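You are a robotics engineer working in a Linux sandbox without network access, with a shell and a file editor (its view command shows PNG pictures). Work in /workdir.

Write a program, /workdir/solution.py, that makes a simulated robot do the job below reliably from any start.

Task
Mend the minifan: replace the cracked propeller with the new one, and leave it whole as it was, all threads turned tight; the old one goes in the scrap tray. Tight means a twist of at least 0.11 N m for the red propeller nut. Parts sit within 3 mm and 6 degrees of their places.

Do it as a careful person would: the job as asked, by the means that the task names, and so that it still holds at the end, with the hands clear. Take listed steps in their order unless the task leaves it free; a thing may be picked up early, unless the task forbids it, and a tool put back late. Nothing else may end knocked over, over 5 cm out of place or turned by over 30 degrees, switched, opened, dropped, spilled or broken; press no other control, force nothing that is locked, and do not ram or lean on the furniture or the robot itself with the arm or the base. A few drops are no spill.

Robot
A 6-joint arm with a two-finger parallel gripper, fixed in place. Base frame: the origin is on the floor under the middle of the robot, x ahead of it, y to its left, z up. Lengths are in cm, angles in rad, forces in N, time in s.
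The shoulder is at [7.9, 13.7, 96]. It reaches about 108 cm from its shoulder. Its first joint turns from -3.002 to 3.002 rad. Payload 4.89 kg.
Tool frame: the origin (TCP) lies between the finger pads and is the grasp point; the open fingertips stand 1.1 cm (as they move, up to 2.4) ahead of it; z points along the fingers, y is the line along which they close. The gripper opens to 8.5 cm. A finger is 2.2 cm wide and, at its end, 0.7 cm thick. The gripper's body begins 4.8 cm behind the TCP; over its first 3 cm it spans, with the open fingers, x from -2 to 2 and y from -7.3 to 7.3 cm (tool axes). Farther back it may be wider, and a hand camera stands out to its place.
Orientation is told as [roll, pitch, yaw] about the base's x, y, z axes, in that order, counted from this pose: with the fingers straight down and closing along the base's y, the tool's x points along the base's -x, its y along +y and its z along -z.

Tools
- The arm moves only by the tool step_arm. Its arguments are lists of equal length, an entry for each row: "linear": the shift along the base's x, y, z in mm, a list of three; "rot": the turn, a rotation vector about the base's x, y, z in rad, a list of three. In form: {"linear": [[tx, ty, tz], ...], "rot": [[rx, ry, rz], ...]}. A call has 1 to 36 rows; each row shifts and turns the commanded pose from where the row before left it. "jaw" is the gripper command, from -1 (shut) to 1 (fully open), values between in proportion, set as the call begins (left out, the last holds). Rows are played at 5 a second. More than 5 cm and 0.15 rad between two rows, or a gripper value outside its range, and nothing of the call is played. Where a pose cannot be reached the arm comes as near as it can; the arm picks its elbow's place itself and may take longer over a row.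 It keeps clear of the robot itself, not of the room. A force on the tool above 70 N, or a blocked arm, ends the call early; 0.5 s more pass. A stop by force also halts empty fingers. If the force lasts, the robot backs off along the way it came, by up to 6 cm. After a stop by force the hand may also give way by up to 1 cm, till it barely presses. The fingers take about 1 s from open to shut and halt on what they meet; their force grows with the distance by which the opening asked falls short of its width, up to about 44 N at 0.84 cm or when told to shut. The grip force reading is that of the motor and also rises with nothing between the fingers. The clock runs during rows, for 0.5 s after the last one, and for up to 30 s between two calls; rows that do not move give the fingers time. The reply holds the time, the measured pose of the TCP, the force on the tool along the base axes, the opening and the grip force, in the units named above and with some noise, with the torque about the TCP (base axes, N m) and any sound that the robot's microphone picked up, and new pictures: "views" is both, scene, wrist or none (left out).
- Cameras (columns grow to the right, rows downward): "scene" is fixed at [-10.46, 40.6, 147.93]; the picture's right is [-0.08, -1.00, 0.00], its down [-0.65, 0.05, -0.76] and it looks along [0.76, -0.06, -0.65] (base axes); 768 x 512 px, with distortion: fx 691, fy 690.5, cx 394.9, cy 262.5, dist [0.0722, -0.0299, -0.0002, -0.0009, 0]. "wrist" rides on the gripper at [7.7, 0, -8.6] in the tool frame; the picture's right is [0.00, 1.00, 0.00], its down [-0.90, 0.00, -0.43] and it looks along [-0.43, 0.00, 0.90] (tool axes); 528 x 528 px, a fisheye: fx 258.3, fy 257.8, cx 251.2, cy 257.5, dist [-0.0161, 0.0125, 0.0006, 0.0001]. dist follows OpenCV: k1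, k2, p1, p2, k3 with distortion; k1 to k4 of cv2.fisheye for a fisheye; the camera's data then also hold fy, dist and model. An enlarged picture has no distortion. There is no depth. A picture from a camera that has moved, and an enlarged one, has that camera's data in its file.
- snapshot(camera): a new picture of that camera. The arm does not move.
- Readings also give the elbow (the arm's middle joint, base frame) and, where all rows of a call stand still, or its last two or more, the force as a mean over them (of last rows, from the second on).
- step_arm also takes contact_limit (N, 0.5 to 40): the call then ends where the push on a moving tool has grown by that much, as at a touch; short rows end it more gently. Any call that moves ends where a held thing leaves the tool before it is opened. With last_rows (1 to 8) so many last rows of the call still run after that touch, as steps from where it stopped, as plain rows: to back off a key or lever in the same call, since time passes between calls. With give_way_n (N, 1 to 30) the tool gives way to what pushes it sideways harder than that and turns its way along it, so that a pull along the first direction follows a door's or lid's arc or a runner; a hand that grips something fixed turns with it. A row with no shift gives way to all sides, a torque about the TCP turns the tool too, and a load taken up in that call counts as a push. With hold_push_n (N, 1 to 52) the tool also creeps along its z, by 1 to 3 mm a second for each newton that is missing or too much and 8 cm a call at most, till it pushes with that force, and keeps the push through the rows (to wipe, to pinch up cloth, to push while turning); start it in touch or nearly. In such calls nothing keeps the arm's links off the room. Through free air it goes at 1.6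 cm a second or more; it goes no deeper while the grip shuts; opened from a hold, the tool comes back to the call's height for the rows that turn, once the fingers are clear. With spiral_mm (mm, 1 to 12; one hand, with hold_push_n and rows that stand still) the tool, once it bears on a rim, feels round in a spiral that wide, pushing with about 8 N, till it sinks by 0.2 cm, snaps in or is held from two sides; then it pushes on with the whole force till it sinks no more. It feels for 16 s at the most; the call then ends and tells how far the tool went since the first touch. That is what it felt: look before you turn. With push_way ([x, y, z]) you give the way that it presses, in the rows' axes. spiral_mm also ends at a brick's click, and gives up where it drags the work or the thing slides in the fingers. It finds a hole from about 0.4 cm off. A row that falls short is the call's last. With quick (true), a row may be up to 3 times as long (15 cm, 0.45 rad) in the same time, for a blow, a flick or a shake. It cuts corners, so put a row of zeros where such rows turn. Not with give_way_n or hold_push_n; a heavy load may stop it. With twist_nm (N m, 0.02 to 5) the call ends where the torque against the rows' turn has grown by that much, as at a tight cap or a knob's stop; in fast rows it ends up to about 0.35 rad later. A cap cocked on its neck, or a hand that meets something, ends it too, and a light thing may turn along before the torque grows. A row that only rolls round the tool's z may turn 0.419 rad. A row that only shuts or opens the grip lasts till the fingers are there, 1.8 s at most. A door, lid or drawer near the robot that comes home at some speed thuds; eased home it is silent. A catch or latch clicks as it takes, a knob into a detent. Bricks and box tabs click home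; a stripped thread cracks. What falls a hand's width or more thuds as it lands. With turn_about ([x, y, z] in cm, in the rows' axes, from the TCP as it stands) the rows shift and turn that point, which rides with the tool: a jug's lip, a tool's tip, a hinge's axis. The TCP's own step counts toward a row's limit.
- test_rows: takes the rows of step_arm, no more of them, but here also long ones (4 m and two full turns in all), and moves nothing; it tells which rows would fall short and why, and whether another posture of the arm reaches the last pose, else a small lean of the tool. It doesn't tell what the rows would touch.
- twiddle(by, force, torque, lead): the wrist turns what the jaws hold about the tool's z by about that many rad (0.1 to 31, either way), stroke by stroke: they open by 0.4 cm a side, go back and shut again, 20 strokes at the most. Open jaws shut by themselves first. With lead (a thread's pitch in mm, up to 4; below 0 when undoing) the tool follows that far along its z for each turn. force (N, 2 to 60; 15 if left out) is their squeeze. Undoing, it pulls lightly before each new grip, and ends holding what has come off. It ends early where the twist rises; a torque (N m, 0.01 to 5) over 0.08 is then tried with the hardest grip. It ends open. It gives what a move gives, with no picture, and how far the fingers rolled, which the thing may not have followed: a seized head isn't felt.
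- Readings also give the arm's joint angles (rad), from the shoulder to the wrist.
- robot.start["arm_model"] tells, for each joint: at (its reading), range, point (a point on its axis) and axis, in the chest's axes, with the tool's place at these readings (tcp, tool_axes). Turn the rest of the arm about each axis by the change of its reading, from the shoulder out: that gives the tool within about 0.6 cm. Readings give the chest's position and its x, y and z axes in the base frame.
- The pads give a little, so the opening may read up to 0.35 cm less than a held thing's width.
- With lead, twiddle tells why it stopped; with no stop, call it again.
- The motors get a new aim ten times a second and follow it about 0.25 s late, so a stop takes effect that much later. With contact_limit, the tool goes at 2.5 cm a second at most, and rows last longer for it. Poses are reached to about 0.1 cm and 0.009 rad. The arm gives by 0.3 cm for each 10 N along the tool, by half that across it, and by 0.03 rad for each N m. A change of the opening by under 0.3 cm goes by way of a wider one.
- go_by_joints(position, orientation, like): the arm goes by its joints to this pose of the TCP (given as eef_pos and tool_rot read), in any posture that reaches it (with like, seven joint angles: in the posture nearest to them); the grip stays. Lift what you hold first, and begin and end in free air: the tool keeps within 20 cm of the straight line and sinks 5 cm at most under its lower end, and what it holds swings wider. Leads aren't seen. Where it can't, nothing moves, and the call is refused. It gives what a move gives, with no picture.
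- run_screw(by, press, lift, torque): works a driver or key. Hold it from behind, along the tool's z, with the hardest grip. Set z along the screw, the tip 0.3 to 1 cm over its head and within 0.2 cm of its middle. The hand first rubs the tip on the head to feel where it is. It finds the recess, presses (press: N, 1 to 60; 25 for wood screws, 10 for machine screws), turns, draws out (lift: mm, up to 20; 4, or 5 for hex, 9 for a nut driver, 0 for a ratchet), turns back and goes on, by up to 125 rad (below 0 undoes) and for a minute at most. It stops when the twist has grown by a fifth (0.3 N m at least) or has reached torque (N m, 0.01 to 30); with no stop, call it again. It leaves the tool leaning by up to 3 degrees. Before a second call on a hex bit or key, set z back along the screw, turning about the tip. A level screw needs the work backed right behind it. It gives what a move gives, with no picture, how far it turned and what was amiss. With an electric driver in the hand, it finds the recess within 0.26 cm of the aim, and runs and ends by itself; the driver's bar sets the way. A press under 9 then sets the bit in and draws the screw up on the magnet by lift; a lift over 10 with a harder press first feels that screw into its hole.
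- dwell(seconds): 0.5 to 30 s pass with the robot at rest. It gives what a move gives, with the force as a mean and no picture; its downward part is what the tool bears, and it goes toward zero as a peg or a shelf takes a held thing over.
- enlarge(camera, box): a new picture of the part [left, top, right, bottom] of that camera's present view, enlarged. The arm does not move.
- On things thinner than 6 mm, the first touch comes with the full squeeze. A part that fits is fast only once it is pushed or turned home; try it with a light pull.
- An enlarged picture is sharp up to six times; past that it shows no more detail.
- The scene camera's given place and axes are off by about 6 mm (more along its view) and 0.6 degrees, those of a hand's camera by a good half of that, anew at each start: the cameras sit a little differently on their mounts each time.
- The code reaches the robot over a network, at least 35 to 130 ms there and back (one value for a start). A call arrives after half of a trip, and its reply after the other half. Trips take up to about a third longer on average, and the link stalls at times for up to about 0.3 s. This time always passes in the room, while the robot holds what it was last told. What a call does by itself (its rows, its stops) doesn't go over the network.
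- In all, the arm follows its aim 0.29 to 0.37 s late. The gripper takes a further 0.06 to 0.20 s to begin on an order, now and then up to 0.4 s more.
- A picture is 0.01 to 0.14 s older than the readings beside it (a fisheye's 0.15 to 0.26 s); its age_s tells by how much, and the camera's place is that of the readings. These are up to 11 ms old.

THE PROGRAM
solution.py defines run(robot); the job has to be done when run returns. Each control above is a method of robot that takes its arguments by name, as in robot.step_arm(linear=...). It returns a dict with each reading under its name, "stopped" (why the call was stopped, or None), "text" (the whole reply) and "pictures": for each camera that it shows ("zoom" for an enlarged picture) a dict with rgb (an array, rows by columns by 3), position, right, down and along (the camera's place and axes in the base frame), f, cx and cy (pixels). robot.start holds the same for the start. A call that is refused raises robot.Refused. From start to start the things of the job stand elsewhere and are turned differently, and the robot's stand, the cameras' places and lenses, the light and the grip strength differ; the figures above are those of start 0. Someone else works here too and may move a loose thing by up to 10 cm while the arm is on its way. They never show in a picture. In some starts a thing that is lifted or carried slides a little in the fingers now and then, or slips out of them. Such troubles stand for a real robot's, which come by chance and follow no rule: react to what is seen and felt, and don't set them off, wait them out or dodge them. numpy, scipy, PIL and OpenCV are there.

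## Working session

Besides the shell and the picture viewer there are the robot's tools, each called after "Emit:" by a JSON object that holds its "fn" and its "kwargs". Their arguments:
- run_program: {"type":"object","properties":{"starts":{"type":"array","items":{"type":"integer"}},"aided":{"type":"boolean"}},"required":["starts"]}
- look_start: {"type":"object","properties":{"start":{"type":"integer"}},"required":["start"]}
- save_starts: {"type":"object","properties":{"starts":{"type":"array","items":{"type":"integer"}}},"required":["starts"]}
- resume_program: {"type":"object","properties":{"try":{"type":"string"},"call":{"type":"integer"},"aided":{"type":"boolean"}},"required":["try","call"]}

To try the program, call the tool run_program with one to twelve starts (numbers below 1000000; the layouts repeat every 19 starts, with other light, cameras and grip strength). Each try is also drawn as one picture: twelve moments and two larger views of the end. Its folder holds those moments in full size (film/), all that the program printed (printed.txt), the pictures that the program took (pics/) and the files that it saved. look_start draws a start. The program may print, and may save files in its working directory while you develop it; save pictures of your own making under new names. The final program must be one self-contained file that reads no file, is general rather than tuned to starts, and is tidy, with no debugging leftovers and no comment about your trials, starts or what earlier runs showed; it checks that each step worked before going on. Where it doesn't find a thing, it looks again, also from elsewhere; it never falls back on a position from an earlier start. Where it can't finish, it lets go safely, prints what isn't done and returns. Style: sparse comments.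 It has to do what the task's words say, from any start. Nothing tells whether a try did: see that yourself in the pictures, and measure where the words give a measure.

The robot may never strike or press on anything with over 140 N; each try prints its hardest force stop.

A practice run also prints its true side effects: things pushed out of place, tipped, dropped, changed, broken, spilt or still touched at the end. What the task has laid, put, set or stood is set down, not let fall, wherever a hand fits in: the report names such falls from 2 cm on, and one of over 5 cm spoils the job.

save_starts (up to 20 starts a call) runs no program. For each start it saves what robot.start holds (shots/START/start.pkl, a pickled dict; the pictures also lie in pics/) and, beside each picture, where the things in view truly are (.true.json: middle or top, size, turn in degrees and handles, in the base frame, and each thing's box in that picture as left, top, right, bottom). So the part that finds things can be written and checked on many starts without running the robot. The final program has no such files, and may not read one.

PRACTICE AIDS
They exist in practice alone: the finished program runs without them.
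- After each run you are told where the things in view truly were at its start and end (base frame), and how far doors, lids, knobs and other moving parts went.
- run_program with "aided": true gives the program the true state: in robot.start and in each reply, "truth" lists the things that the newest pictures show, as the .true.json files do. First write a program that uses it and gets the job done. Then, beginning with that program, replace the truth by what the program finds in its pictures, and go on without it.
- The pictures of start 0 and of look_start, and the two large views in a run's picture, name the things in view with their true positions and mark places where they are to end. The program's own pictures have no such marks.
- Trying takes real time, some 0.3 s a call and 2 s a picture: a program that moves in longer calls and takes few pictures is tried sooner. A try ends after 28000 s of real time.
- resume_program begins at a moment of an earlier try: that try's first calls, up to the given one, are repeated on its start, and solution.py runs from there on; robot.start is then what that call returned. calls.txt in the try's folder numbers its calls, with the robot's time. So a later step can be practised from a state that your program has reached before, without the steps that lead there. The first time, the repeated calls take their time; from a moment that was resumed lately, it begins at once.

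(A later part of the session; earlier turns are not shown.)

```bash
cd /workdir/dev2 && cat p3_job.py
```

```text
# ---------------------------------------------------------------- the job

SEATS = {GUARD: 3.2, NUT: 1.0, OLD: -0.9, NEW: -0.9}     # heights of the parts' tops over the shaft's tip
THREAD, PITCH = 0.6, 0.1
STROKE = 2.8            # the hand rolls this far to either side
TIGHT = 0.2             # N m; the task asks for 0.11 at least
PRESS = 12              # N; keeps the fan from turning along with the nut
WIDE = 8.5
ATTEMPTS = 6

LYING = [1, 1, 1e-3, 1e-3, 1e-3, 0.2]
STANDING = [3, 3, 3, 1e-3, 1e-3, 0.2]
LOOSE = [2, 2, 2, 0.4, 0.4, 0.4]
HELD = [0.3, 0.02, 0.3, 0.005, 0.05, 0.02]


def opening_for(shape):
    return shape.width + 1.6


class Job:
    def __init__(self, robot):
        self.robot, self.arm = robot, Arm(robot)
        self.tuning = Tuning(np.zeros(6))
        self.first_view = View(robot.start['pictures']['wrist'], self.tuning, self.arm.pose)
        self.poses = {}                 # where the things lie, as far as known
        self.load = self.in_hand = self.at_grasp = None
        self.board = self.halves = self.clutter = self.fan = self.blades = None

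    # ------------------------------------------------------------ seeing

    def look(self, place=None, radius=np.inf, past_load=True):
        """A wrist picture, enlarged around a place where that much fits in."""
        hand, first = self.arm.pose, self.first_view
        point = first.hand(hand.local(hand.place if place is None else place))
        half = max(44, first.picture['f'] * (radius + 1) / np.linalg.norm(point - first.camera.place))
        if half > 150:
            picture = self.robot.snapshot(camera='wrist')['pictures']['wrist']
        else:
            middle = np.clip(first.project(point), half, len(first.light) - half)
            box = [int(edge) for edge in (*(middle - half), *(middle + half))]
            picture = self.robot.enlarge(camera='wrist', box=box)['pictures']['zoom']
        load = (self.load, hand @ self.in_hand) if self.load and past_load else None
        return View(picture, self.tuning, hand, self.arm.width, load)

    def over(self, place, height, turn=0.0, lean=0.0):
        """The hand's pose over a place, turned from its easiest yaw and leaning about the fingers' line."""
        yaw = self.arm.bearing(place) + turn
        return Pose.of(flat(place) + UP * height, yaw, lean * heading(yaw + np.pi / 2))

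    def knob_guesses(self):
        """Places that look like the guard's knob: in the scene camera's picture, then all around."""
        height = self.first_view.hand.place[2]
        view = View(self.robot.snapshot(camera='scene')['pictures']['scene'], Tuning(np.zeros(6)))
        for bearing in (0.0, 0.9, 0.0, -0.9, None):
            guesses = candidates([view], GUARD, self.arm.pivot + [25, 0, 0], 100, np.arange(45, height, 3), 12)
            fits = sorted((fit([view], GUARD, guess, STANDING, 1.0) for guess in guesses), key=lambda pair: -pair[1])
            yield from (pose.place for pose, support in fits[:2] if support > 0.3)
            if bearing is not None:
                self.arm.move(self.over(self.arm.pivot + 55 * heading(bearing), height), rest=3)
                view = self.look()

    def find_guard(self):
        """Finds the guard from above; gives its pose and the last picture."""
        for guess in self.knob_guesses():
            height, views = max(self.first_view.hand.place[2], guess[2] + 20), []
            self.arm.shift(UP * (height - self.arm.aim.place[2]), jaw=jaw(WIDE))
            out = heading(self.arm.bearing(guess))
            for offset in (12 * np.cross(out, UP) - 8 * out, -3 * out):
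                self.arm.move(self.over(guess + offset, height), rest=3)
                views.append(self.look())
            for pose in candidates(views, GUARD, guess, 18, np.arange(guess[2] - 15, height - 5)):
                pose, support = fit(views, GUARD, pose, STANDING, 1.0)
                if support > 0.55:
                    return pose, views[-1]
        raise Mishap('the fan is not found')

    def survey(self):
        guard, overview = self.find_guard()
        knob = guard.place
        around = np.array([circle(radius) for radius in (14, 17, 20)]) + knob - UP * (SEATS[GUARD] + FAN.height)
        self.tuning.wood = np.nanmedian(overview.sample(overview.blueness, around))
        self.tuning.blue = np.nanmedian(overview.sample(overview.blueness, circle(1)[None] + knob))
        views = []
        for rise, turn, lean in ((12, 0, 0), (4.5, 1.5, 0.4), (4.5, 1.5, -0.25), (4.5, 0, 0), (4.5, -1.5, -0.25),
                                 (4.5, -1.5, 0.4)):
            self.arm.move(self.over(knob, knob[2] + rise, turn, lean), rest=4)
            views.append(self.look(knob, KNOB.radius))
            knob = fit(views[-1:], KNOB, Pose(knob), LYING, 1.5)[0].place
        knob, quality = calibrate(views, knob)
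        if quality < 0.6:
            self.tuning.mount = np.zeros(6)
            raise Mishap('the pictures of the knob do not agree')
        self.fan = knob - UP * SEATS[GUARD]
        self.poses[GUARD] = Pose(knob)
        self.board, self.halves, self.clutter = find_board(overview, self.fan)
        for shape in (NEW, TRAY):
            for pose, support in self.spotted([overview], shape, [self.board.place[2] + shape.height]):
                if support > 0.55:
                    self.poses.setdefault(shape, pose)

    def spotted(self, views, shape, tops):
        """Where a thing may be in wide views, with the support for each place, best first."""
        fits = [fit(views, shape, guess, STANDING if len(views) > 1 else LYING, 1.2)
                for guess in candidates(views, shape, self.board.place, self.halves[0] + 15, tops, 5)]
        margin = 0 if shape is TRAY else 12
        return sorted((pair for pair in fits if abs(self.board.local(pair[0].place)[1]) < self.halves[1] + margin),
                      key=lambda pair: -pair[1])

    def inspect(self, shape, guess):
        """Fits a thing's whole pose to two close views."""
        views = []
        for turn in (-0.7, 0.7):
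            self.travel(self.over(guess.place, max(self.ceiling, guess.place[2] + 6), turn))
            views.append(self.look(guess.place, shape.radius + 2))
        return fit(views, shape, fit(views, shape, guess, STANDING, 2.0)[0], LOOSE, 1.0)

    def search(self, shape):
        """Looks for a thing from several places along the board."""
        floor, views = self.board.place[2], []
        stations = self.board(np.outer([-0.6, 0, 0.6], [self.halves[0], 0, 0]))
        for station in sorted(stations, key=lambda place: span(place, self.arm.aim.place)):
            self.travel(self.over(station - 3 * heading(self.arm.bearing(station)), self.ceiling + 9), WIDE)
            views.append(self.look())
            tops = floor + shape.height + (np.zeros(1) if shape in (FAN, TRAY) else np.arange(0, FAN.height + 2, 1.5))
            for guess, support in self.spotted(views, shape, tops)[:2] if len(views) > 1 else []:
                if shape in (FAN, TRAY):
                    pose, support = fit(views, shape, Pose.of(flat(guess.place) + UP * tops[0], guess.yaw), LYING, 1.0)
                else:
                    pose, support = self.inspect(shape, guess)
                if support > 0.5:
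                    return pose
        raise Mishap(f'the {shape.name} is not found')

    def pose_of(self, shape):
        if shape not in self.poses:
            self.poses[shape] = self.search(shape)
        return self.poses[shape]

    def confirm(self, shape, spread=LYING):
        """Looks from here whether a thing is still where it was, and refines its pose."""
        pose = self.poses.pop(shape)
        pose, support = fit([self.look(pose.place, shape.radius)], shape, pose, spread, 1.0)
        if support < 0.55:
            raise Mishap(f'the {shape.name} is not where it was')
        self.poses[shape] = pose
        return pose

    def confirm_fan(self, leeway=0.0):
        """Looks from here where the fan stands; a shift within the leeway is taken for noise."""
        pose, support = fit([self.look()], FAN, Pose(self.fan), LYING, 1.2)
        if support < 0.35:
            pose = self.search(FAN)
        if span(pose.place, self.fan) > leeway:
            for shape in [shape for shape in self.poses if self.on_shaft(shape)]:
                self.poses[shape].place += pose.place - self.fan
            self.fan = pose.place

    def on_shaft(self, shape):
        return shape in self.poses and span(self.poses[shape].place, self.fan) < 1

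    # ------------------------------------------------------------ finding room

    @property
    def ceiling(self):
        """The height at which the hand and its load pass over everything."""
        tops = [pose.place[2] + 3.9 + shape.radius * np.sin(pose.tilt) / 2 for shape, pose in self.poses.items()]
        return max([self.fan[2] + 7.3, *tops])

    def posts(self, besides):
        """The things around as upright posts: the middle of the top and a radius."""
        posts = [np.c_[circle(10, 60) + self.fan - UP * 0.6, np.full(60, 0.4)], [[*self.fan - UP * 9, 8]]]
        for shape, pose in self.poses.items():
            if shape is not besides:
                points = pose(shape.points[::2])
                posts += [np.c_[points, np.full(len(points), 0.2)], [[*pose(-UP * shape.height), 0.6 * shape.radius]]]
        return np.vstack(posts)

    def clearance(self, hand, shape):
        balls, posts = hand_balls(opening_for(shape)), self.posts(shape)
        offsets = hand(balls[:, :3])[:, None] - posts[:, :3]
        aside = np.maximum(span(offsets, 0) - posts[:, 3], 0)
        return np.min(np.hypot(aside, np.maximum(offsets[..., 2], 0)) - balls[:, 3:])

    def roomiest(self, shape, pose, grip):
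        """The hand's pose on a thing, turned about that thing's axis to where it has room."""
        turns = np.linspace(-2.6, 2.6, 27)
        hands = [Pose.of(pose.place, self.arm.bearing(pose.place) + turn, pose.lean) @ grip for turn in turns]
        return hands[np.argmax([min(self.clearance(hand, shape), 1.2) for hand in hands] - 0.25 * np.abs(turns))]

    def free_spot(self, shape):
        """A place for a thing on the board, clear of the rest and within reach."""
        spots = ground(self.board.place, self.halves[0], 0.7, self.board.place[2] + shape.height).reshape(-1, 3)
        inside = np.min(self.halves - np.abs(self.board.local(spots)[:, :2]), 1) - 2 - 0.35 * shape.radius
        spots, inside = spots[inside > 0], inside[inside > 0]
        posts = np.vstack([self.posts(shape), np.c_[self.clutter, np.zeros(len(self.clutter))]])
        needed = np.maximum(shape.radius, np.where(posts[:, 2] > spots[0, 2] + 4, 4.5, 3))
        room = np.min(span(spots[:, None], posts[:, :3]) - posts[:, 3] - needed, 1)
        margin = np.min([inside, room, self.arm.slack(flat(spots) + UP * self.ceiling) + 0.5], 0)
        if margin.max() < 0:
            raise Mishap(f'there is no room for the {shape.name}')
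        return spots[np.argmax(np.minimum(margin, 4) - 0.02 * span(spots, self.fan))]

    # ------------------------------------------------------------ handling

    def check_load(self):
        if self.load and self.arm.width < self.load.width - 0.9:
            shape, self.load = self.load, None
            raise Mishap(f'the {shape.name} slipped out of the fingers')

    def go(self, goal, step=4.5, **options):
        """Moves the hand; tells whether it came there without a touch."""
        arrived = self.arm.move(goal, step, **options)
        self.check_load()
        if not arrived and 'contact_limit' not in options:
            raise Mishap('the arm was stopped on its way')
        return arrived

    def lift(self, height, step=4.5, **options):
        return self.go(Pose(self.arm.aim.place + UP * height, self.arm.aim.turn), step, **options)

    def travel(self, goal, opening=None):
        """Goes over the top of everything to a pose and comes to rest there."""
        height = max(self.ceiling, goal.place[2])
        if span(goal.place, self.arm.aim.place) > 1 and self.arm.aim.place[2] < self.ceiling - 0.3:
            self.lift(self.ceiling - self.arm.aim.place[2])
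        options = {} if self.load or opening is None else {'jaw': jaw(opening)}
        if span(goal.place, self.arm.aim.place) > 1 and height > goal.place[2] + 0.3:
            self.go(Pose(flat(goal.place) + UP * height, goal.turn), rest=1, **options)
        self.go(goal, rest=3, **options)

    def grasp(self, shape):
        for _ in range(3):
            pose = self.pose_of(shape)
            hand = self.roomiest(shape, pose, Pose(UP * shape.rise))
            self.travel(hand @ Pose(UP * 3), opening_for(shape))
            if span(self.confirm(shape).place, pose.place) < 0.7:
                break
        pose = self.poses.pop(shape)
        hand = Pose(pose(UP * shape.rise), hand.turn)
        self.go(hand @ Pose(UP * 2.2))
        if not self.go(hand, 0.5, contact_limit=6) and self.arm.pose.place[2] > hand.place[2] + 0.25:
            raise Mishap(f'the fingers met something over the {shape.name}')
        self.arm.grip(0)
        if abs(self.arm.width - shape.width) > 0.4:
            self.arm.grip(opening_for(shape))
            raise Mishap(f'the fingers missed the {shape.name}')
        self.load, self.in_hand = shape, self.arm.pose.inverse() @ pose
        self.in_hand.place[1] = 0
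        self.at_grasp = self.in_hand, self.load_as_seen()

    def load_as_seen(self):
        hand = self.arm.pose
        view = self.look(hand(self.in_hand.place), self.load.radius, past_load=False)
        return hand.inverse() @ fit([view], self.load, hand @ self.in_hand, HELD, 0.8, hand.turn)[0]

    def check_slide(self):
        """Follows a slide in the fingers by comparing with how the load looked when it was grasped."""
        known, seen = self.at_grasp
        self.in_hand = self.load_as_seen() @ seen.inverse() @ known

    def release(self):
        shape, self.load = self.load, None
        self.poses[shape] = self.arm.pose @ self.in_hand
        self.arm.grip(opening_for(shape))
        self.go(self.arm.aim @ Pose(UP * 3), rest=3)

    def pull_is_resisted(self):
        """Pulls lightly at the load; comes back if it holds."""
        start = self.arm.aim
        resisted = not self.lift(0.6, 0.1, rest=2, contact_limit=3)
        if resisted:
            self.go(start)
        return resisted

    def unscrew(self):
        self.fan = flat(self.arm.pose(self.in_hand.place)) + UP * self.fan[2]
        lead = PITCH * STROKE / np.pi
        for stroke in range(12):
            self.arm.grip(opening_for(NUT))
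            self.arm.roll_to(-STROKE)
            self.arm.grip(0)
            self.check_load()
            if stroke == 0:
                self.arm.follow([self.arm.aim] * 3, hold_push_n=PRESS)
                self.arm.spin(0.8, 0.08, hold_push_n=PRESS)
                self.arm.spin(2 * STROKE - 0.8, 0.4, hold_push_n=1)
            else:
                self.arm.spin(2 * STROKE, 0.4, lead)
            if not self.pull_is_resisted():
                self.in_hand = Pose(-UP * NUT.rise)
                self.at_grasp = self.in_hand, self.load_as_seen()
                return
        self.release()
        raise Mishap('the nut does not come off')

    def fetch(self, shape):
        """Takes a thing and lifts it clear."""
        if self.load is not shape:
            self.grasp(shape)
            pose = self.arm.pose @ self.in_hand
            if span(pose.place, self.fan) < 1:
                if shape is NUT:
                    self.unscrew()
                self.lift(4.2 if shape.period else 1.6, 0.6)
        self.lift(max(self.ceiling - self.arm.aim.place[2], 0), 3)

    def hand_for(self, place):
        """The hand's pose that puts the load upright at a place."""
        grip = Pose.of(self.in_hand.place, 0, self.in_hand.lean).inverse()
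        return self.roomiest(self.load, Pose(place), grip)

    def set_down(self, place):
        """Lowers the load till it bears on something, and lets go if that is at the place."""
        self.travel(self.hand_for(place + UP * 0) @ Pose(UP * 3.2))
        self.check_slide()
        hand = self.hand_for(place)
        self.go(hand @ Pose(UP * 3))
        touched = not (self.go(hand @ Pose(UP * 0.8), 0.5, contact_limit=4)
                       and self.lift(-2.2, 0.2, contact_limit=3))
        shape, miss = self.load, self.arm.pose.place[2] - hand.place[2]
        if not touched or miss > 1:
            self.clutter = np.vstack([self.clutter, place])
            raise Mishap(f'the {shape.name} did not come to stand where it should')
        self.release()
        self.poses[shape] = Pose.of(flat(self.poses[shape].place) + UP * place[2], self.poses[shape].yaw)
        self.confirm(shape)

    def put_aside(self, shape):
        if self.load or span(self.pose_of(shape).place, self.fan) < FAN.radius + shape.radius + 1:
            self.fetch(shape)
            self.set_down(self.free_spot(shape))

    def bring_to_fan(self, shape, turn=None):
        """Holds a part just over the fan, on its axis."""
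        self.fetch(shape)
        across = heading(self.arm.bearing(self.fan) + np.pi / 2)
        across *= np.sign(across @ (self.arm.aim.place - self.fan) + 1e-6)
        self.travel(self.over(self.fan + across * (shape.radius + 6), self.ceiling))
        self.confirm_fan(leeway=0.35)
        top = self.fan + UP * (shape.height + (1.2 if shape is not GUARD else 1.7))
        for last in (False, True):
            yaw = self.arm.bearing(self.fan) + self.in_hand.yaw + (turn or 0)
            if shape is NEW:
                yaw += wrap(self.blades - yaw, shape.period)
            hand = Pose.of(top, yaw) @ self.in_hand.inverse()
            self.travel(hand)
            if not last:
                self.check_slide()
        return hand

    def gap(self):
        """How far the load is over its seat."""
        return self.arm.pose(self.in_hand.place)[2] - self.fan[2] - SEATS[self.load]

    def lower(self, hand, gap, step, force):
        """Lowers the load along the axis to that gap; tells whether it touched on the way."""
        drop = hand(self.in_hand.place)[2] - self.fan[2] - SEATS[self.load] - gap
        return not self.go(Pose(hand.place - UP * drop, hand.turn), step, contact_limit=force)

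    def feel_for_shaft(self):
        self.arm.follow([self.arm.aim] * 3, hold_push_n=6, spiral_mm=4)
        self.check_load()

    def confirm_seated(self, shape, leeway):
        """Checks from two sides that a part sits upright on the fan's axis at its height."""
        seat = self.fan + UP * SEATS[shape]
        pose, support = self.inspect(shape, Pose.of(seat, self.poses.pop(shape).yaw))
        self.confirm_fan()
        if support > 0.45:
            self.poses[shape] = pose
        if support < 0.45 or span(pose.place, self.fan) > 0.35 or abs(pose.place[2] - seat[2]) > leeway:
            raise Mishap(f'the {shape.name} is not on its seat')

    # ------------------------------------------------------------ the steps

    def remove_guard(self):
        self.put_aside(GUARD)
        self.poses[NUT] = Pose(self.fan + UP * SEATS[NUT])

    def remove_nut(self):
        self.put_aside(NUT)
        self.travel(self.over(self.fan, self.ceiling), WIDE)
        self.confirm_fan()
        view, seat = self.look(self.fan, OLD.radius), Pose(self.fan + UP * SEATS[OLD])
        fits = [fit([view], OLD, Pose.of(seat.place, yaw), LYING, 1.0) for yaw in np.arange(0, OLD.period, 0.2)]
        self.poses[OLD], _ = max(fits, key=lambda pair: pair[1])
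        self.blades = self.poses[OLD].yaw

    def scrap_old(self):
        self.pose_of(TRAY)
        self.fetch(OLD)
        tray = self.pose_of(TRAY).place
        self.travel(self.over(tray + 4 * heading(self.arm.bearing(tray)), self.ceiling))
        self.set_down(flat(self.confirm(TRAY).place) + UP * (self.board.place[2] + 0.4 + OLD.height))

    def mount_new(self):
        if not self.load:
            self.travel(self.over(self.fan, self.ceiling), WIDE)
            self.confirm_fan()
        hand = self.bring_to_fan(NEW)
        touched = self.lower(hand, -0.8, 0.3, 6)
        if self.gap() > 0.7:
            self.feel_for_shaft()
            touched = self.lower(self.arm.aim, -0.8, 0.3, 8)
        if not touched or self.gap() > 0.7:
            raise Mishap('the new propeller does not slide onto the shaft')
        self.release()
        self.confirm_seated(NEW, 0.3)

    def start_nut(self):
        hand = self.bring_to_fan(NUT, STROKE)
        self.lower(hand, -0.3, 0.1, 3)
        for feel in (False, True):
            if feel:
                self.lift(-1.2, 0.1, contact_limit=3)
                self.arm.spin(2 * STROKE, 0.14, about=self.arm.aim @ self.in_hand)
                self.feel_for_shaft()
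            self.arm.spin(-2 * STROKE, 0.14, about=self.arm.aim @ self.in_hand, hold_push_n=4, twist_nm=0.12)
            if self.pull_is_resisted():
                self.release()
                self.poses[NUT] = Pose(self.fan + UP * (SEATS[NUT] + THREAD - PITCH))
                return
        raise Mishap('the nut does not catch the thread')

    def snug(self):
        """Turns on in small steps while the twist grows; tells whether the nut got tight."""
        twists = []
        while self.arm.reading['joint angles'][6] < STROKE + 0.1 and len(twists) < 30:
            self.arm.spin(-0.03, 0.1, hold_push_n=PRESS)
            twists.append(self.arm.twist)
            if len(twists) >= 3 and np.median(twists[-3:]) > TIGHT:
                return True
            if len(twists) >= 8 and np.mean(twists[-4:]) < 0.06:
                break
        return False

    def tighten_nut(self):
        self.grasp(NUT)
        axis = flat(self.arm.pose(self.in_hand.place)) + UP * (self.fan[2] + SEATS[NUT] + NUT.rise + 0.1)
        self.load = None
        for _ in range(14):
            self.arm.grip(opening_for(NUT))
            self.go(Pose.of(axis, self.arm.aim.yaw))
            self.arm.roll_to(STROKE)
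            self.arm.grip(0)
            if not self.arm.spin(-2 * STROKE, 0.2, hold_push_n=PRESS, twist_nm=0.09) and self.snug():
                break
        else:
            self.arm.grip(opening_for(NUT))
            raise Mishap('the nut does not get tight')
        self.load, self.in_hand = NUT, Pose(-UP * NUT.rise)
        self.release()
        self.confirm_seated(NUT, 0.3)

    def mount_guard(self):
        hand = self.bring_to_fan(GUARD)
        self.lower(hand, -0.6, 0.15, 12)
        if self.gap() > 0.7:
            raise Mishap('the guard does not go onto the fan')
        self.release()
        self.confirm_seated(GUARD, 0.25)

    def withdraw(self):
        """Sets down what the hand still holds and takes the hand away."""
        if self.load:
            self.set_down(self.free_spot(self.load))
        if self.fan is not None:
            self.travel(self.over(self.fan - 15 * heading(self.arm.bearing(self.fan)), self.ceiling + 12), WIDE)

    def attempt(self, step):
        for _ in range(ATTEMPTS):
            try:
                step()
                return True
            except (Mishap, self.robot.Refused) as mishap:
                print(f'Trying again: {mishap}.')
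        return False


def run(robot):
    job = Job(robot)
    steps = [('find the fan', job.survey), ('take the guard off', job.remove_guard),
             ('take the nut off', job.remove_nut), ('put the cracked propeller in the scrap tray', job.scrap_old),
             ('put the new propeller on', job.mount_new), ('start the nut', job.start_nut),
             ('tighten the nut', job.tighten_nut), ('put the guard on', job.mount_guard)]
    while steps and job.attempt(steps[0][1]):
        steps.pop(0)
    job.attempt(job.withdraw)
    print('Not done: ' + '; '.join(name for name, _ in steps) + '.' if steps else 'The minifan is mended.')
```

View /workdir/start0/pics/000_scene.png

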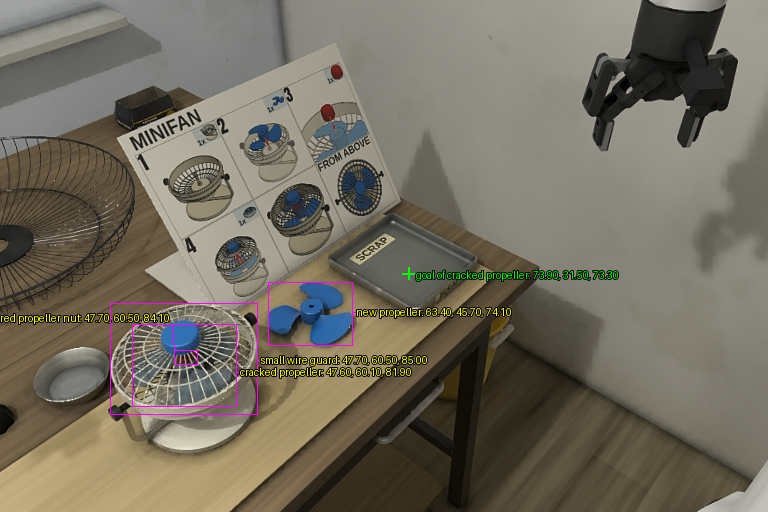

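```bash
cd /workdir/runs && ls && ls 012_start4 | head -100 && cut -c1-200 012_start4/printed.txt | sed -n 1,60p
```

```text
002_start0
003_start0
004_start0
005_start0
006_start0
007_start0
008_start0
009_start0
010_start1
010_start2
011_start10
011_start3
012_start4
001_find_guard-survey.pkl
002_find_guard-survey.pkl
003_survey--module>.pkl
004_survey--module>.pkl
005_survey--module>.pkl
006_survey--module>.pkl
007_survey--module>.pkl
008_survey--module>.pkl
009_confirm-grasp.pkl
010_load_as_seen-grasp.pkl
011_load_as_seen-check_slide.pkl
012_confirm-set_down.pkl
013_confirm-grasp.pkl
014_load_as_seen-grasp.pkl
015_load_as_seen-unscrew.pkl
016_load_as_seen-check_slide.pkl
017_confirm-set_down.pkl
018_confirm_fan-remove_nut.pkl
019_remove_nut--module>.pkl
020_confirm-grasp.pkl
021_load_as_seen-grasp.pkl
022_confirm-scrap_old.pkl
023_load_as_seen-check_slide.pkl
024_confirm-set_down.pkl
025_confirm_fan-mount_new.pkl
026_confirm-grasp.pkl
027_confirm_fan-mount_new.pkl
028_search-pose_of.pkl
029_search-pose_of.pkl
030_inspect-search.pkl
031_inspect-search.pkl
032_confirm-grasp.pkl
033_load_as_seen-grasp.pkl
034_confirm_fan-bring_to_fan.pkl
035_load_as_seen-check_slide.pkl
036_confirm_fan-bring_to_fan.pkl
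037_load_as_seen-check_slide.pkl
038_confirm_fan-bring_to_fan.pkl
039_load_as_seen-check_slide.pkl
040_inspect-confirm_seated.pkl
041_inspect-confirm_seated.pkl
042_confirm_fan-confirm_seated.pkl
043_confirm-grasp.pkl
044_load_as_seen-grasp.pkl
045_confirm_fan-bring_to_fan.pkl
046_load_as_seen-check_slide.pkl
047_confirm-grasp.pkl
048_load_as_seen-grasp.pkl
049_search-pose_of.pkl
050_search-pose_of.pkl
051_inspect-search.pkl
052_inspect-search.pkl
053_confirm-grasp.pkl
054_load_as_seen-grasp.pkl
055_inspect-confirm_seated.pkl
056_inspect-confirm_seated.pkl
057_confirm_fan-confirm_seated.pkl
058_confirm-grasp.pkl
059_load_as_seen-grasp.pkl
060_confirm_fan-bring_to_fan.pkl
061_load_as_seen-check_slide.pkl
062_inspect-confirm_seated.pkl
063_inspect-confirm_seated.pkl
064_confirm_fan-confirm_seated.pkl
calls.txt
film
film.png
pics
printed.txt
solution.py
state_0_survey.txt
state_102_scrap_old.txt
state_121_mount_new.txt
state_181_start_nut.txt
state_18_remove_guard.txt
state_202_tighten_nut.txt
state_35_remove_nut.txt
state_636_mount_guard.txt
state_657_withdraw.txt
STATE 0 survey
    fit knob_guesses<find_guard guard [54.01,62.76,78.4] moved [-0.12,0.26,0.4] tilt 0.0 q 0.56 ERR [-0.79,9.36,-8.8] truetilt 0
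    fit knob_guesses<find_guard guard [54.23,58.96,81.48] moved [0.11,0.21,0.48] tilt 0.0 q 0.62 ERR [-0.57,5.56,-5.72] truetilt 0
    fit knob_guesses<find_guard guard [53.86,66.55,75.33] moved [-0.26,0.3,0.33] tilt 0.0 q 0.56 ERR [-0.94,13.15,-11.87] truetilt 0
    fit knob_guesses<find_guard guard [53.68,70.26,72.32] moved [0.18,0.26,0.32] tilt 0.0 q 0.53 ERR [-1.12,16.86,-14.88] truetilt 0
    fit knob_guesses<find_guard guard [54.58,52.05,87.06] moved [-0.17,0.17,0.06] tilt 0.0 q 0.84 ERR [-0.22,-1.35,-0.14] truetilt 0
    fit knob_guesses<find_guard guard [53.5,73.98,69.3] moved [-0.0,0.23,0.3] tilt 0.0 q 0.51 ERR [-1.3,20.58,-17.9] truetilt 0
    fit knob_guesses<find_guard guard [54.86,48.88,89.76] moved [0.11,0.76,-0.24] tilt 0.0 q 0.74 ERR [0.06,-4.52,2.56] truetilt 0
    fit knob_guesses<find_guard guard [54.41,55.67,84.13] moved [-0.34,0.04,0.13] tilt 0.0 q 0.69 ERR [-0.39,2.27,-3.07] truetilt 0
    fit knob_guesses<find_guard guard [53.34,77.33,66.59] moved [-0.16,0.46,0.59] tilt 0.0 q 0.49 ERR [-1.46,23.93,-20.61] truetilt 0
    fit knob_guesses<find_guard guard [66.4,41.47,69.07] moved [-0.23,0.22,0.07] tilt 0.0 q 0.46 ERR [11.6,-11.93,-18.13] truetilt 0
    fit knob_guesses<find_guard guard [66.71,46.7,63.4] moved [-0.54,0.45,0.4] tilt 0.0 q 0.43 ERR [11.91,-6.7,-23.8] truetilt 0
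    fit knob_guesses<find_guard guard [55.13,44.64,93.14] moved [0.38,0.27,0.14] tilt 0.0 q 0.62 ERR [0.33,-8.76,5.94] truetilt 0
   1.8 find_guard<survey n1 j [26.0,42.8,110.01] y0.00 e[0.0,0.0,0.0] F[0.4,-0.1,-0.8] T-0.02 w8.53  
   4.5 find_guard<survey n10  [55.21,37.63,110.21] y0.43 e[0.02,-0.01,0.2] F[-0.2,0.0,-0.4] T0.01 w8.53  
  PIC 1 find_guard<survey
   6.6 find_guard<survey n6  [52.11,50.12,110.08] y0.63 e[-0.04,-0.16,0.07] F[-0.5,0.1,-1.4] T-0.04 w8.53  
  PIC 2 find_guard<survey
    fit find_guard<survey guard [55.35,53.38,87.15] moved [-0.23,-0.41,1.09] tilt 0.0 q 0.94 ERR [0.55,-0.02,-0.05] truetilt 0
   9.5 survey<<module> n7  [55.32,53.31,99.28] y0.64 e[-0.03,-0.07,0.13] F[0.3,0.1,0.2] T-0.02 w8.53  
  PIC 3 survey<<module>
    fit survey<<module> guard knob [55.35,53.51,87.15] moved [-0.0,0.13,0.0] tilt 0.0 q 1.00 ERR [0.55,0.11,-0.05] truetilt 0
  14.1 survey<<module> n18  [55.38,53.55,91.57] y2.14 e[0.03,0.04,-0.08] F[1.0,0.5,0.6] T-0.01 w8.53  
  PIC 4 survey<<module>
    fit survey<<module> guard knob [54.85,53.83,87.15] moved [-0.5,0.32,-0.0] tilt 0.0 q 1.00 ERR [0.05,0.43,-0.05] truetilt 0
  16.8 survey<<module> n9  [54.85,53.86,91.52] y2.15 e[0.0,0.03,-0.13] F[0.0,-0.3,-0.9] T-0.02 w8.53  
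  PIC 5 survey<<module>
    fit survey<<module> guard knob [54.67,54.05,87.15] moved [-0.17,0.22,0.0] tilt 0.0 q 1.00 ERR [-0.13,0.65,-0.05] truetilt 0
  21.1 survey<<module> n17  [54.72,54.1,91.49] y0.65 e[0.05,0.05,-0.16] F[0.1,-0.2,-0.2] T0.02 w8.53  
  PIC 6 survey<<module>
    fit survey<<module> guard knob [55.36,53.55,87.15] moved [0.68,-0.5,0.0] tilt 0.0 q 1.00 ERR [0.56,0.15,-0.05] truetilt 0
  25.5 survey<<module> n17  [55.35,53.58,91.52] y-0.86 e[-0.01,0.03,-0.13] F[-0.3,-0.2,-0.5] T-0.01 w8.53  
  PIC 7 survey<<module>
    fit survey<<module> guard knob [55.07,52.76,87.15] moved [-0.29,-0.78,0.0] tilt 0.0 q 1.00 ERR [0.27,-0.64,-0.05] truetilt 0
  28.2 survey<<module> n9  [55.09,52.8,91.52] y-0.86 e[0.02,0.04,-0.13] F[-0.2,-0.4,-0.5] T-0.02 w8.53  
  PIC 8 survey<<module>
    fit survey<<module> guard knob [54.92,53.01,87.15] moved [-0.16,0.25,-0.0] tilt 0.0 q 1.00 ERR [0.12,-0.39,-0.05] truetilt 0
    CAL [54.84,53.42,87.23] q 1.00 [0.204,-0.428,-0.234,-0.002,0.001,0.002] [-0.26,0.43] ERR [0.04,0.02,0.03] truetilt 0
    fit spotted<survey new propeller [71.02,39.15,75.33] moved [-0.08,-0.21,-0.0] tilt 0.0 q 0.99 ERR [-0.02,-0.2,0.03] truetilt 0
    fit spotted<survey new propeller [69.32,35.22,75.33] moved [-0.02,0.08,-0.0] tilt 0.0 q 0.24 ERR [-1.71,-4.13,0.03] truetilt 0
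    fit spotted<survey scrap tray [81.06,24.1,75.13] moved [-0.14,0.1,-0.0] tilt 0.0 q 0.76 ERR [0.06,-0.3,0.03] truetilt 0
    fit spotted<survey scrap tray [81.64,53.24,75.13] moved [-0.06,-0.26,-0.0] tilt 0.0 q 0.66 ERR [0.64,28.84,0.03] truetilt 0
    fit spotted<survey scrap tray [32.02,30.42,75.13] moved [0.31,-0.08,-0.0] tilt 0.0 q 0.12 ERR [-48.98,6.02,0.03] truetilt 0
    fit spotted<survey scrap tray [57.97,53.46,75.13] moved [0.27,-0.05,0.0] tilt 0.0 q 0.26 ERR [-23.03,29.06,0.03] truetilt 0
    fit spotted<survey scrap tray [66.32,2.74,75.13] moved [0.12,0.23,-0.0] tilt 0.0 q 0.50 ERR [-14.68,-21.66,0.03] truetilt 0
STATE 18 remove_guard
  33.1 travel<grasp n17 j [54.78,53.47,91.09] y0.64 e[-0.06,0.05,-0.14] F[0.3,0.5,-0.2] T0.03 w6.07  
  PIC 9 confirm<grasp
    fit confirm<grasp guard [54.85,53.38,87.23] moved [0.01,-0.03,-0.0] tilt 0.0 q 0.99 ERR [0.05,-0.02,0.03] truetilt 0
  34.3 grasp<fetch n1  [54.82,53.49,90.38] y0.64 e[-0.03,0.11,-0.05] F[-0.2,-0.7,0.8] T0.02 w6.07  
  36.1 grasp<fetch n5 c [54.81,53.47,88.16] y0.64 e[-0.04,0.09,-0.07] F[-0.9,-0.3,0.1] T0.01 w6.07  
  38.3 grasp<fetch n1 j [54.85,53.42,88.19] y0.64 e[0.01,0.03,-0.03] F[0.2,0.6,0.6] T-0.07 w4.35  
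  PIC 10 load_as_seen<grasp
    fit load_as_seen<grasp guard [54.78,53.36,87.21] moved [-0.05,-0.04,-0.02] tilt 1.2 q 0.89 ERR [-0.02,-0.04,0.01] truetilt 0
  39.9 fetch<put_aside n3  [54.84,53.45,89.74] y0.64 e[-0.0,0.05,-0.08] F[0.1,0.9,-0.5] T0.03 w4.35  heard: pop
  40.9 fetch<put_aside n1  [54.75,53.44,91.2] y0.64 e[-0.09,0.04,-0.13] F[-0.8,1.2,0.1] T0.02 w4.35  
  43.1 travel<set_down n7  [38.92,70.02,91.28] y0.95 e[0.02,0.1,-0.05] F[0.2,0.0,-2.6] T-0.01 w4.35  
  45.1 travel<set_down n6  [38.84,70.06,81.37] y0.95 e[-0.06,0.14,-0.12] F[-0.2,-0.6,-0.9] T-0.04 w4.35  
  PIC 11 load_as_seen<check_slide
    fit load_as_seen<check_slide guard [38.79,69.98,80.4] moved [-0.04,-0.06,-0.01] tilt 1.2 q 0.88 ERR [-0.01,-0.02,0.0] truetilt 0
```

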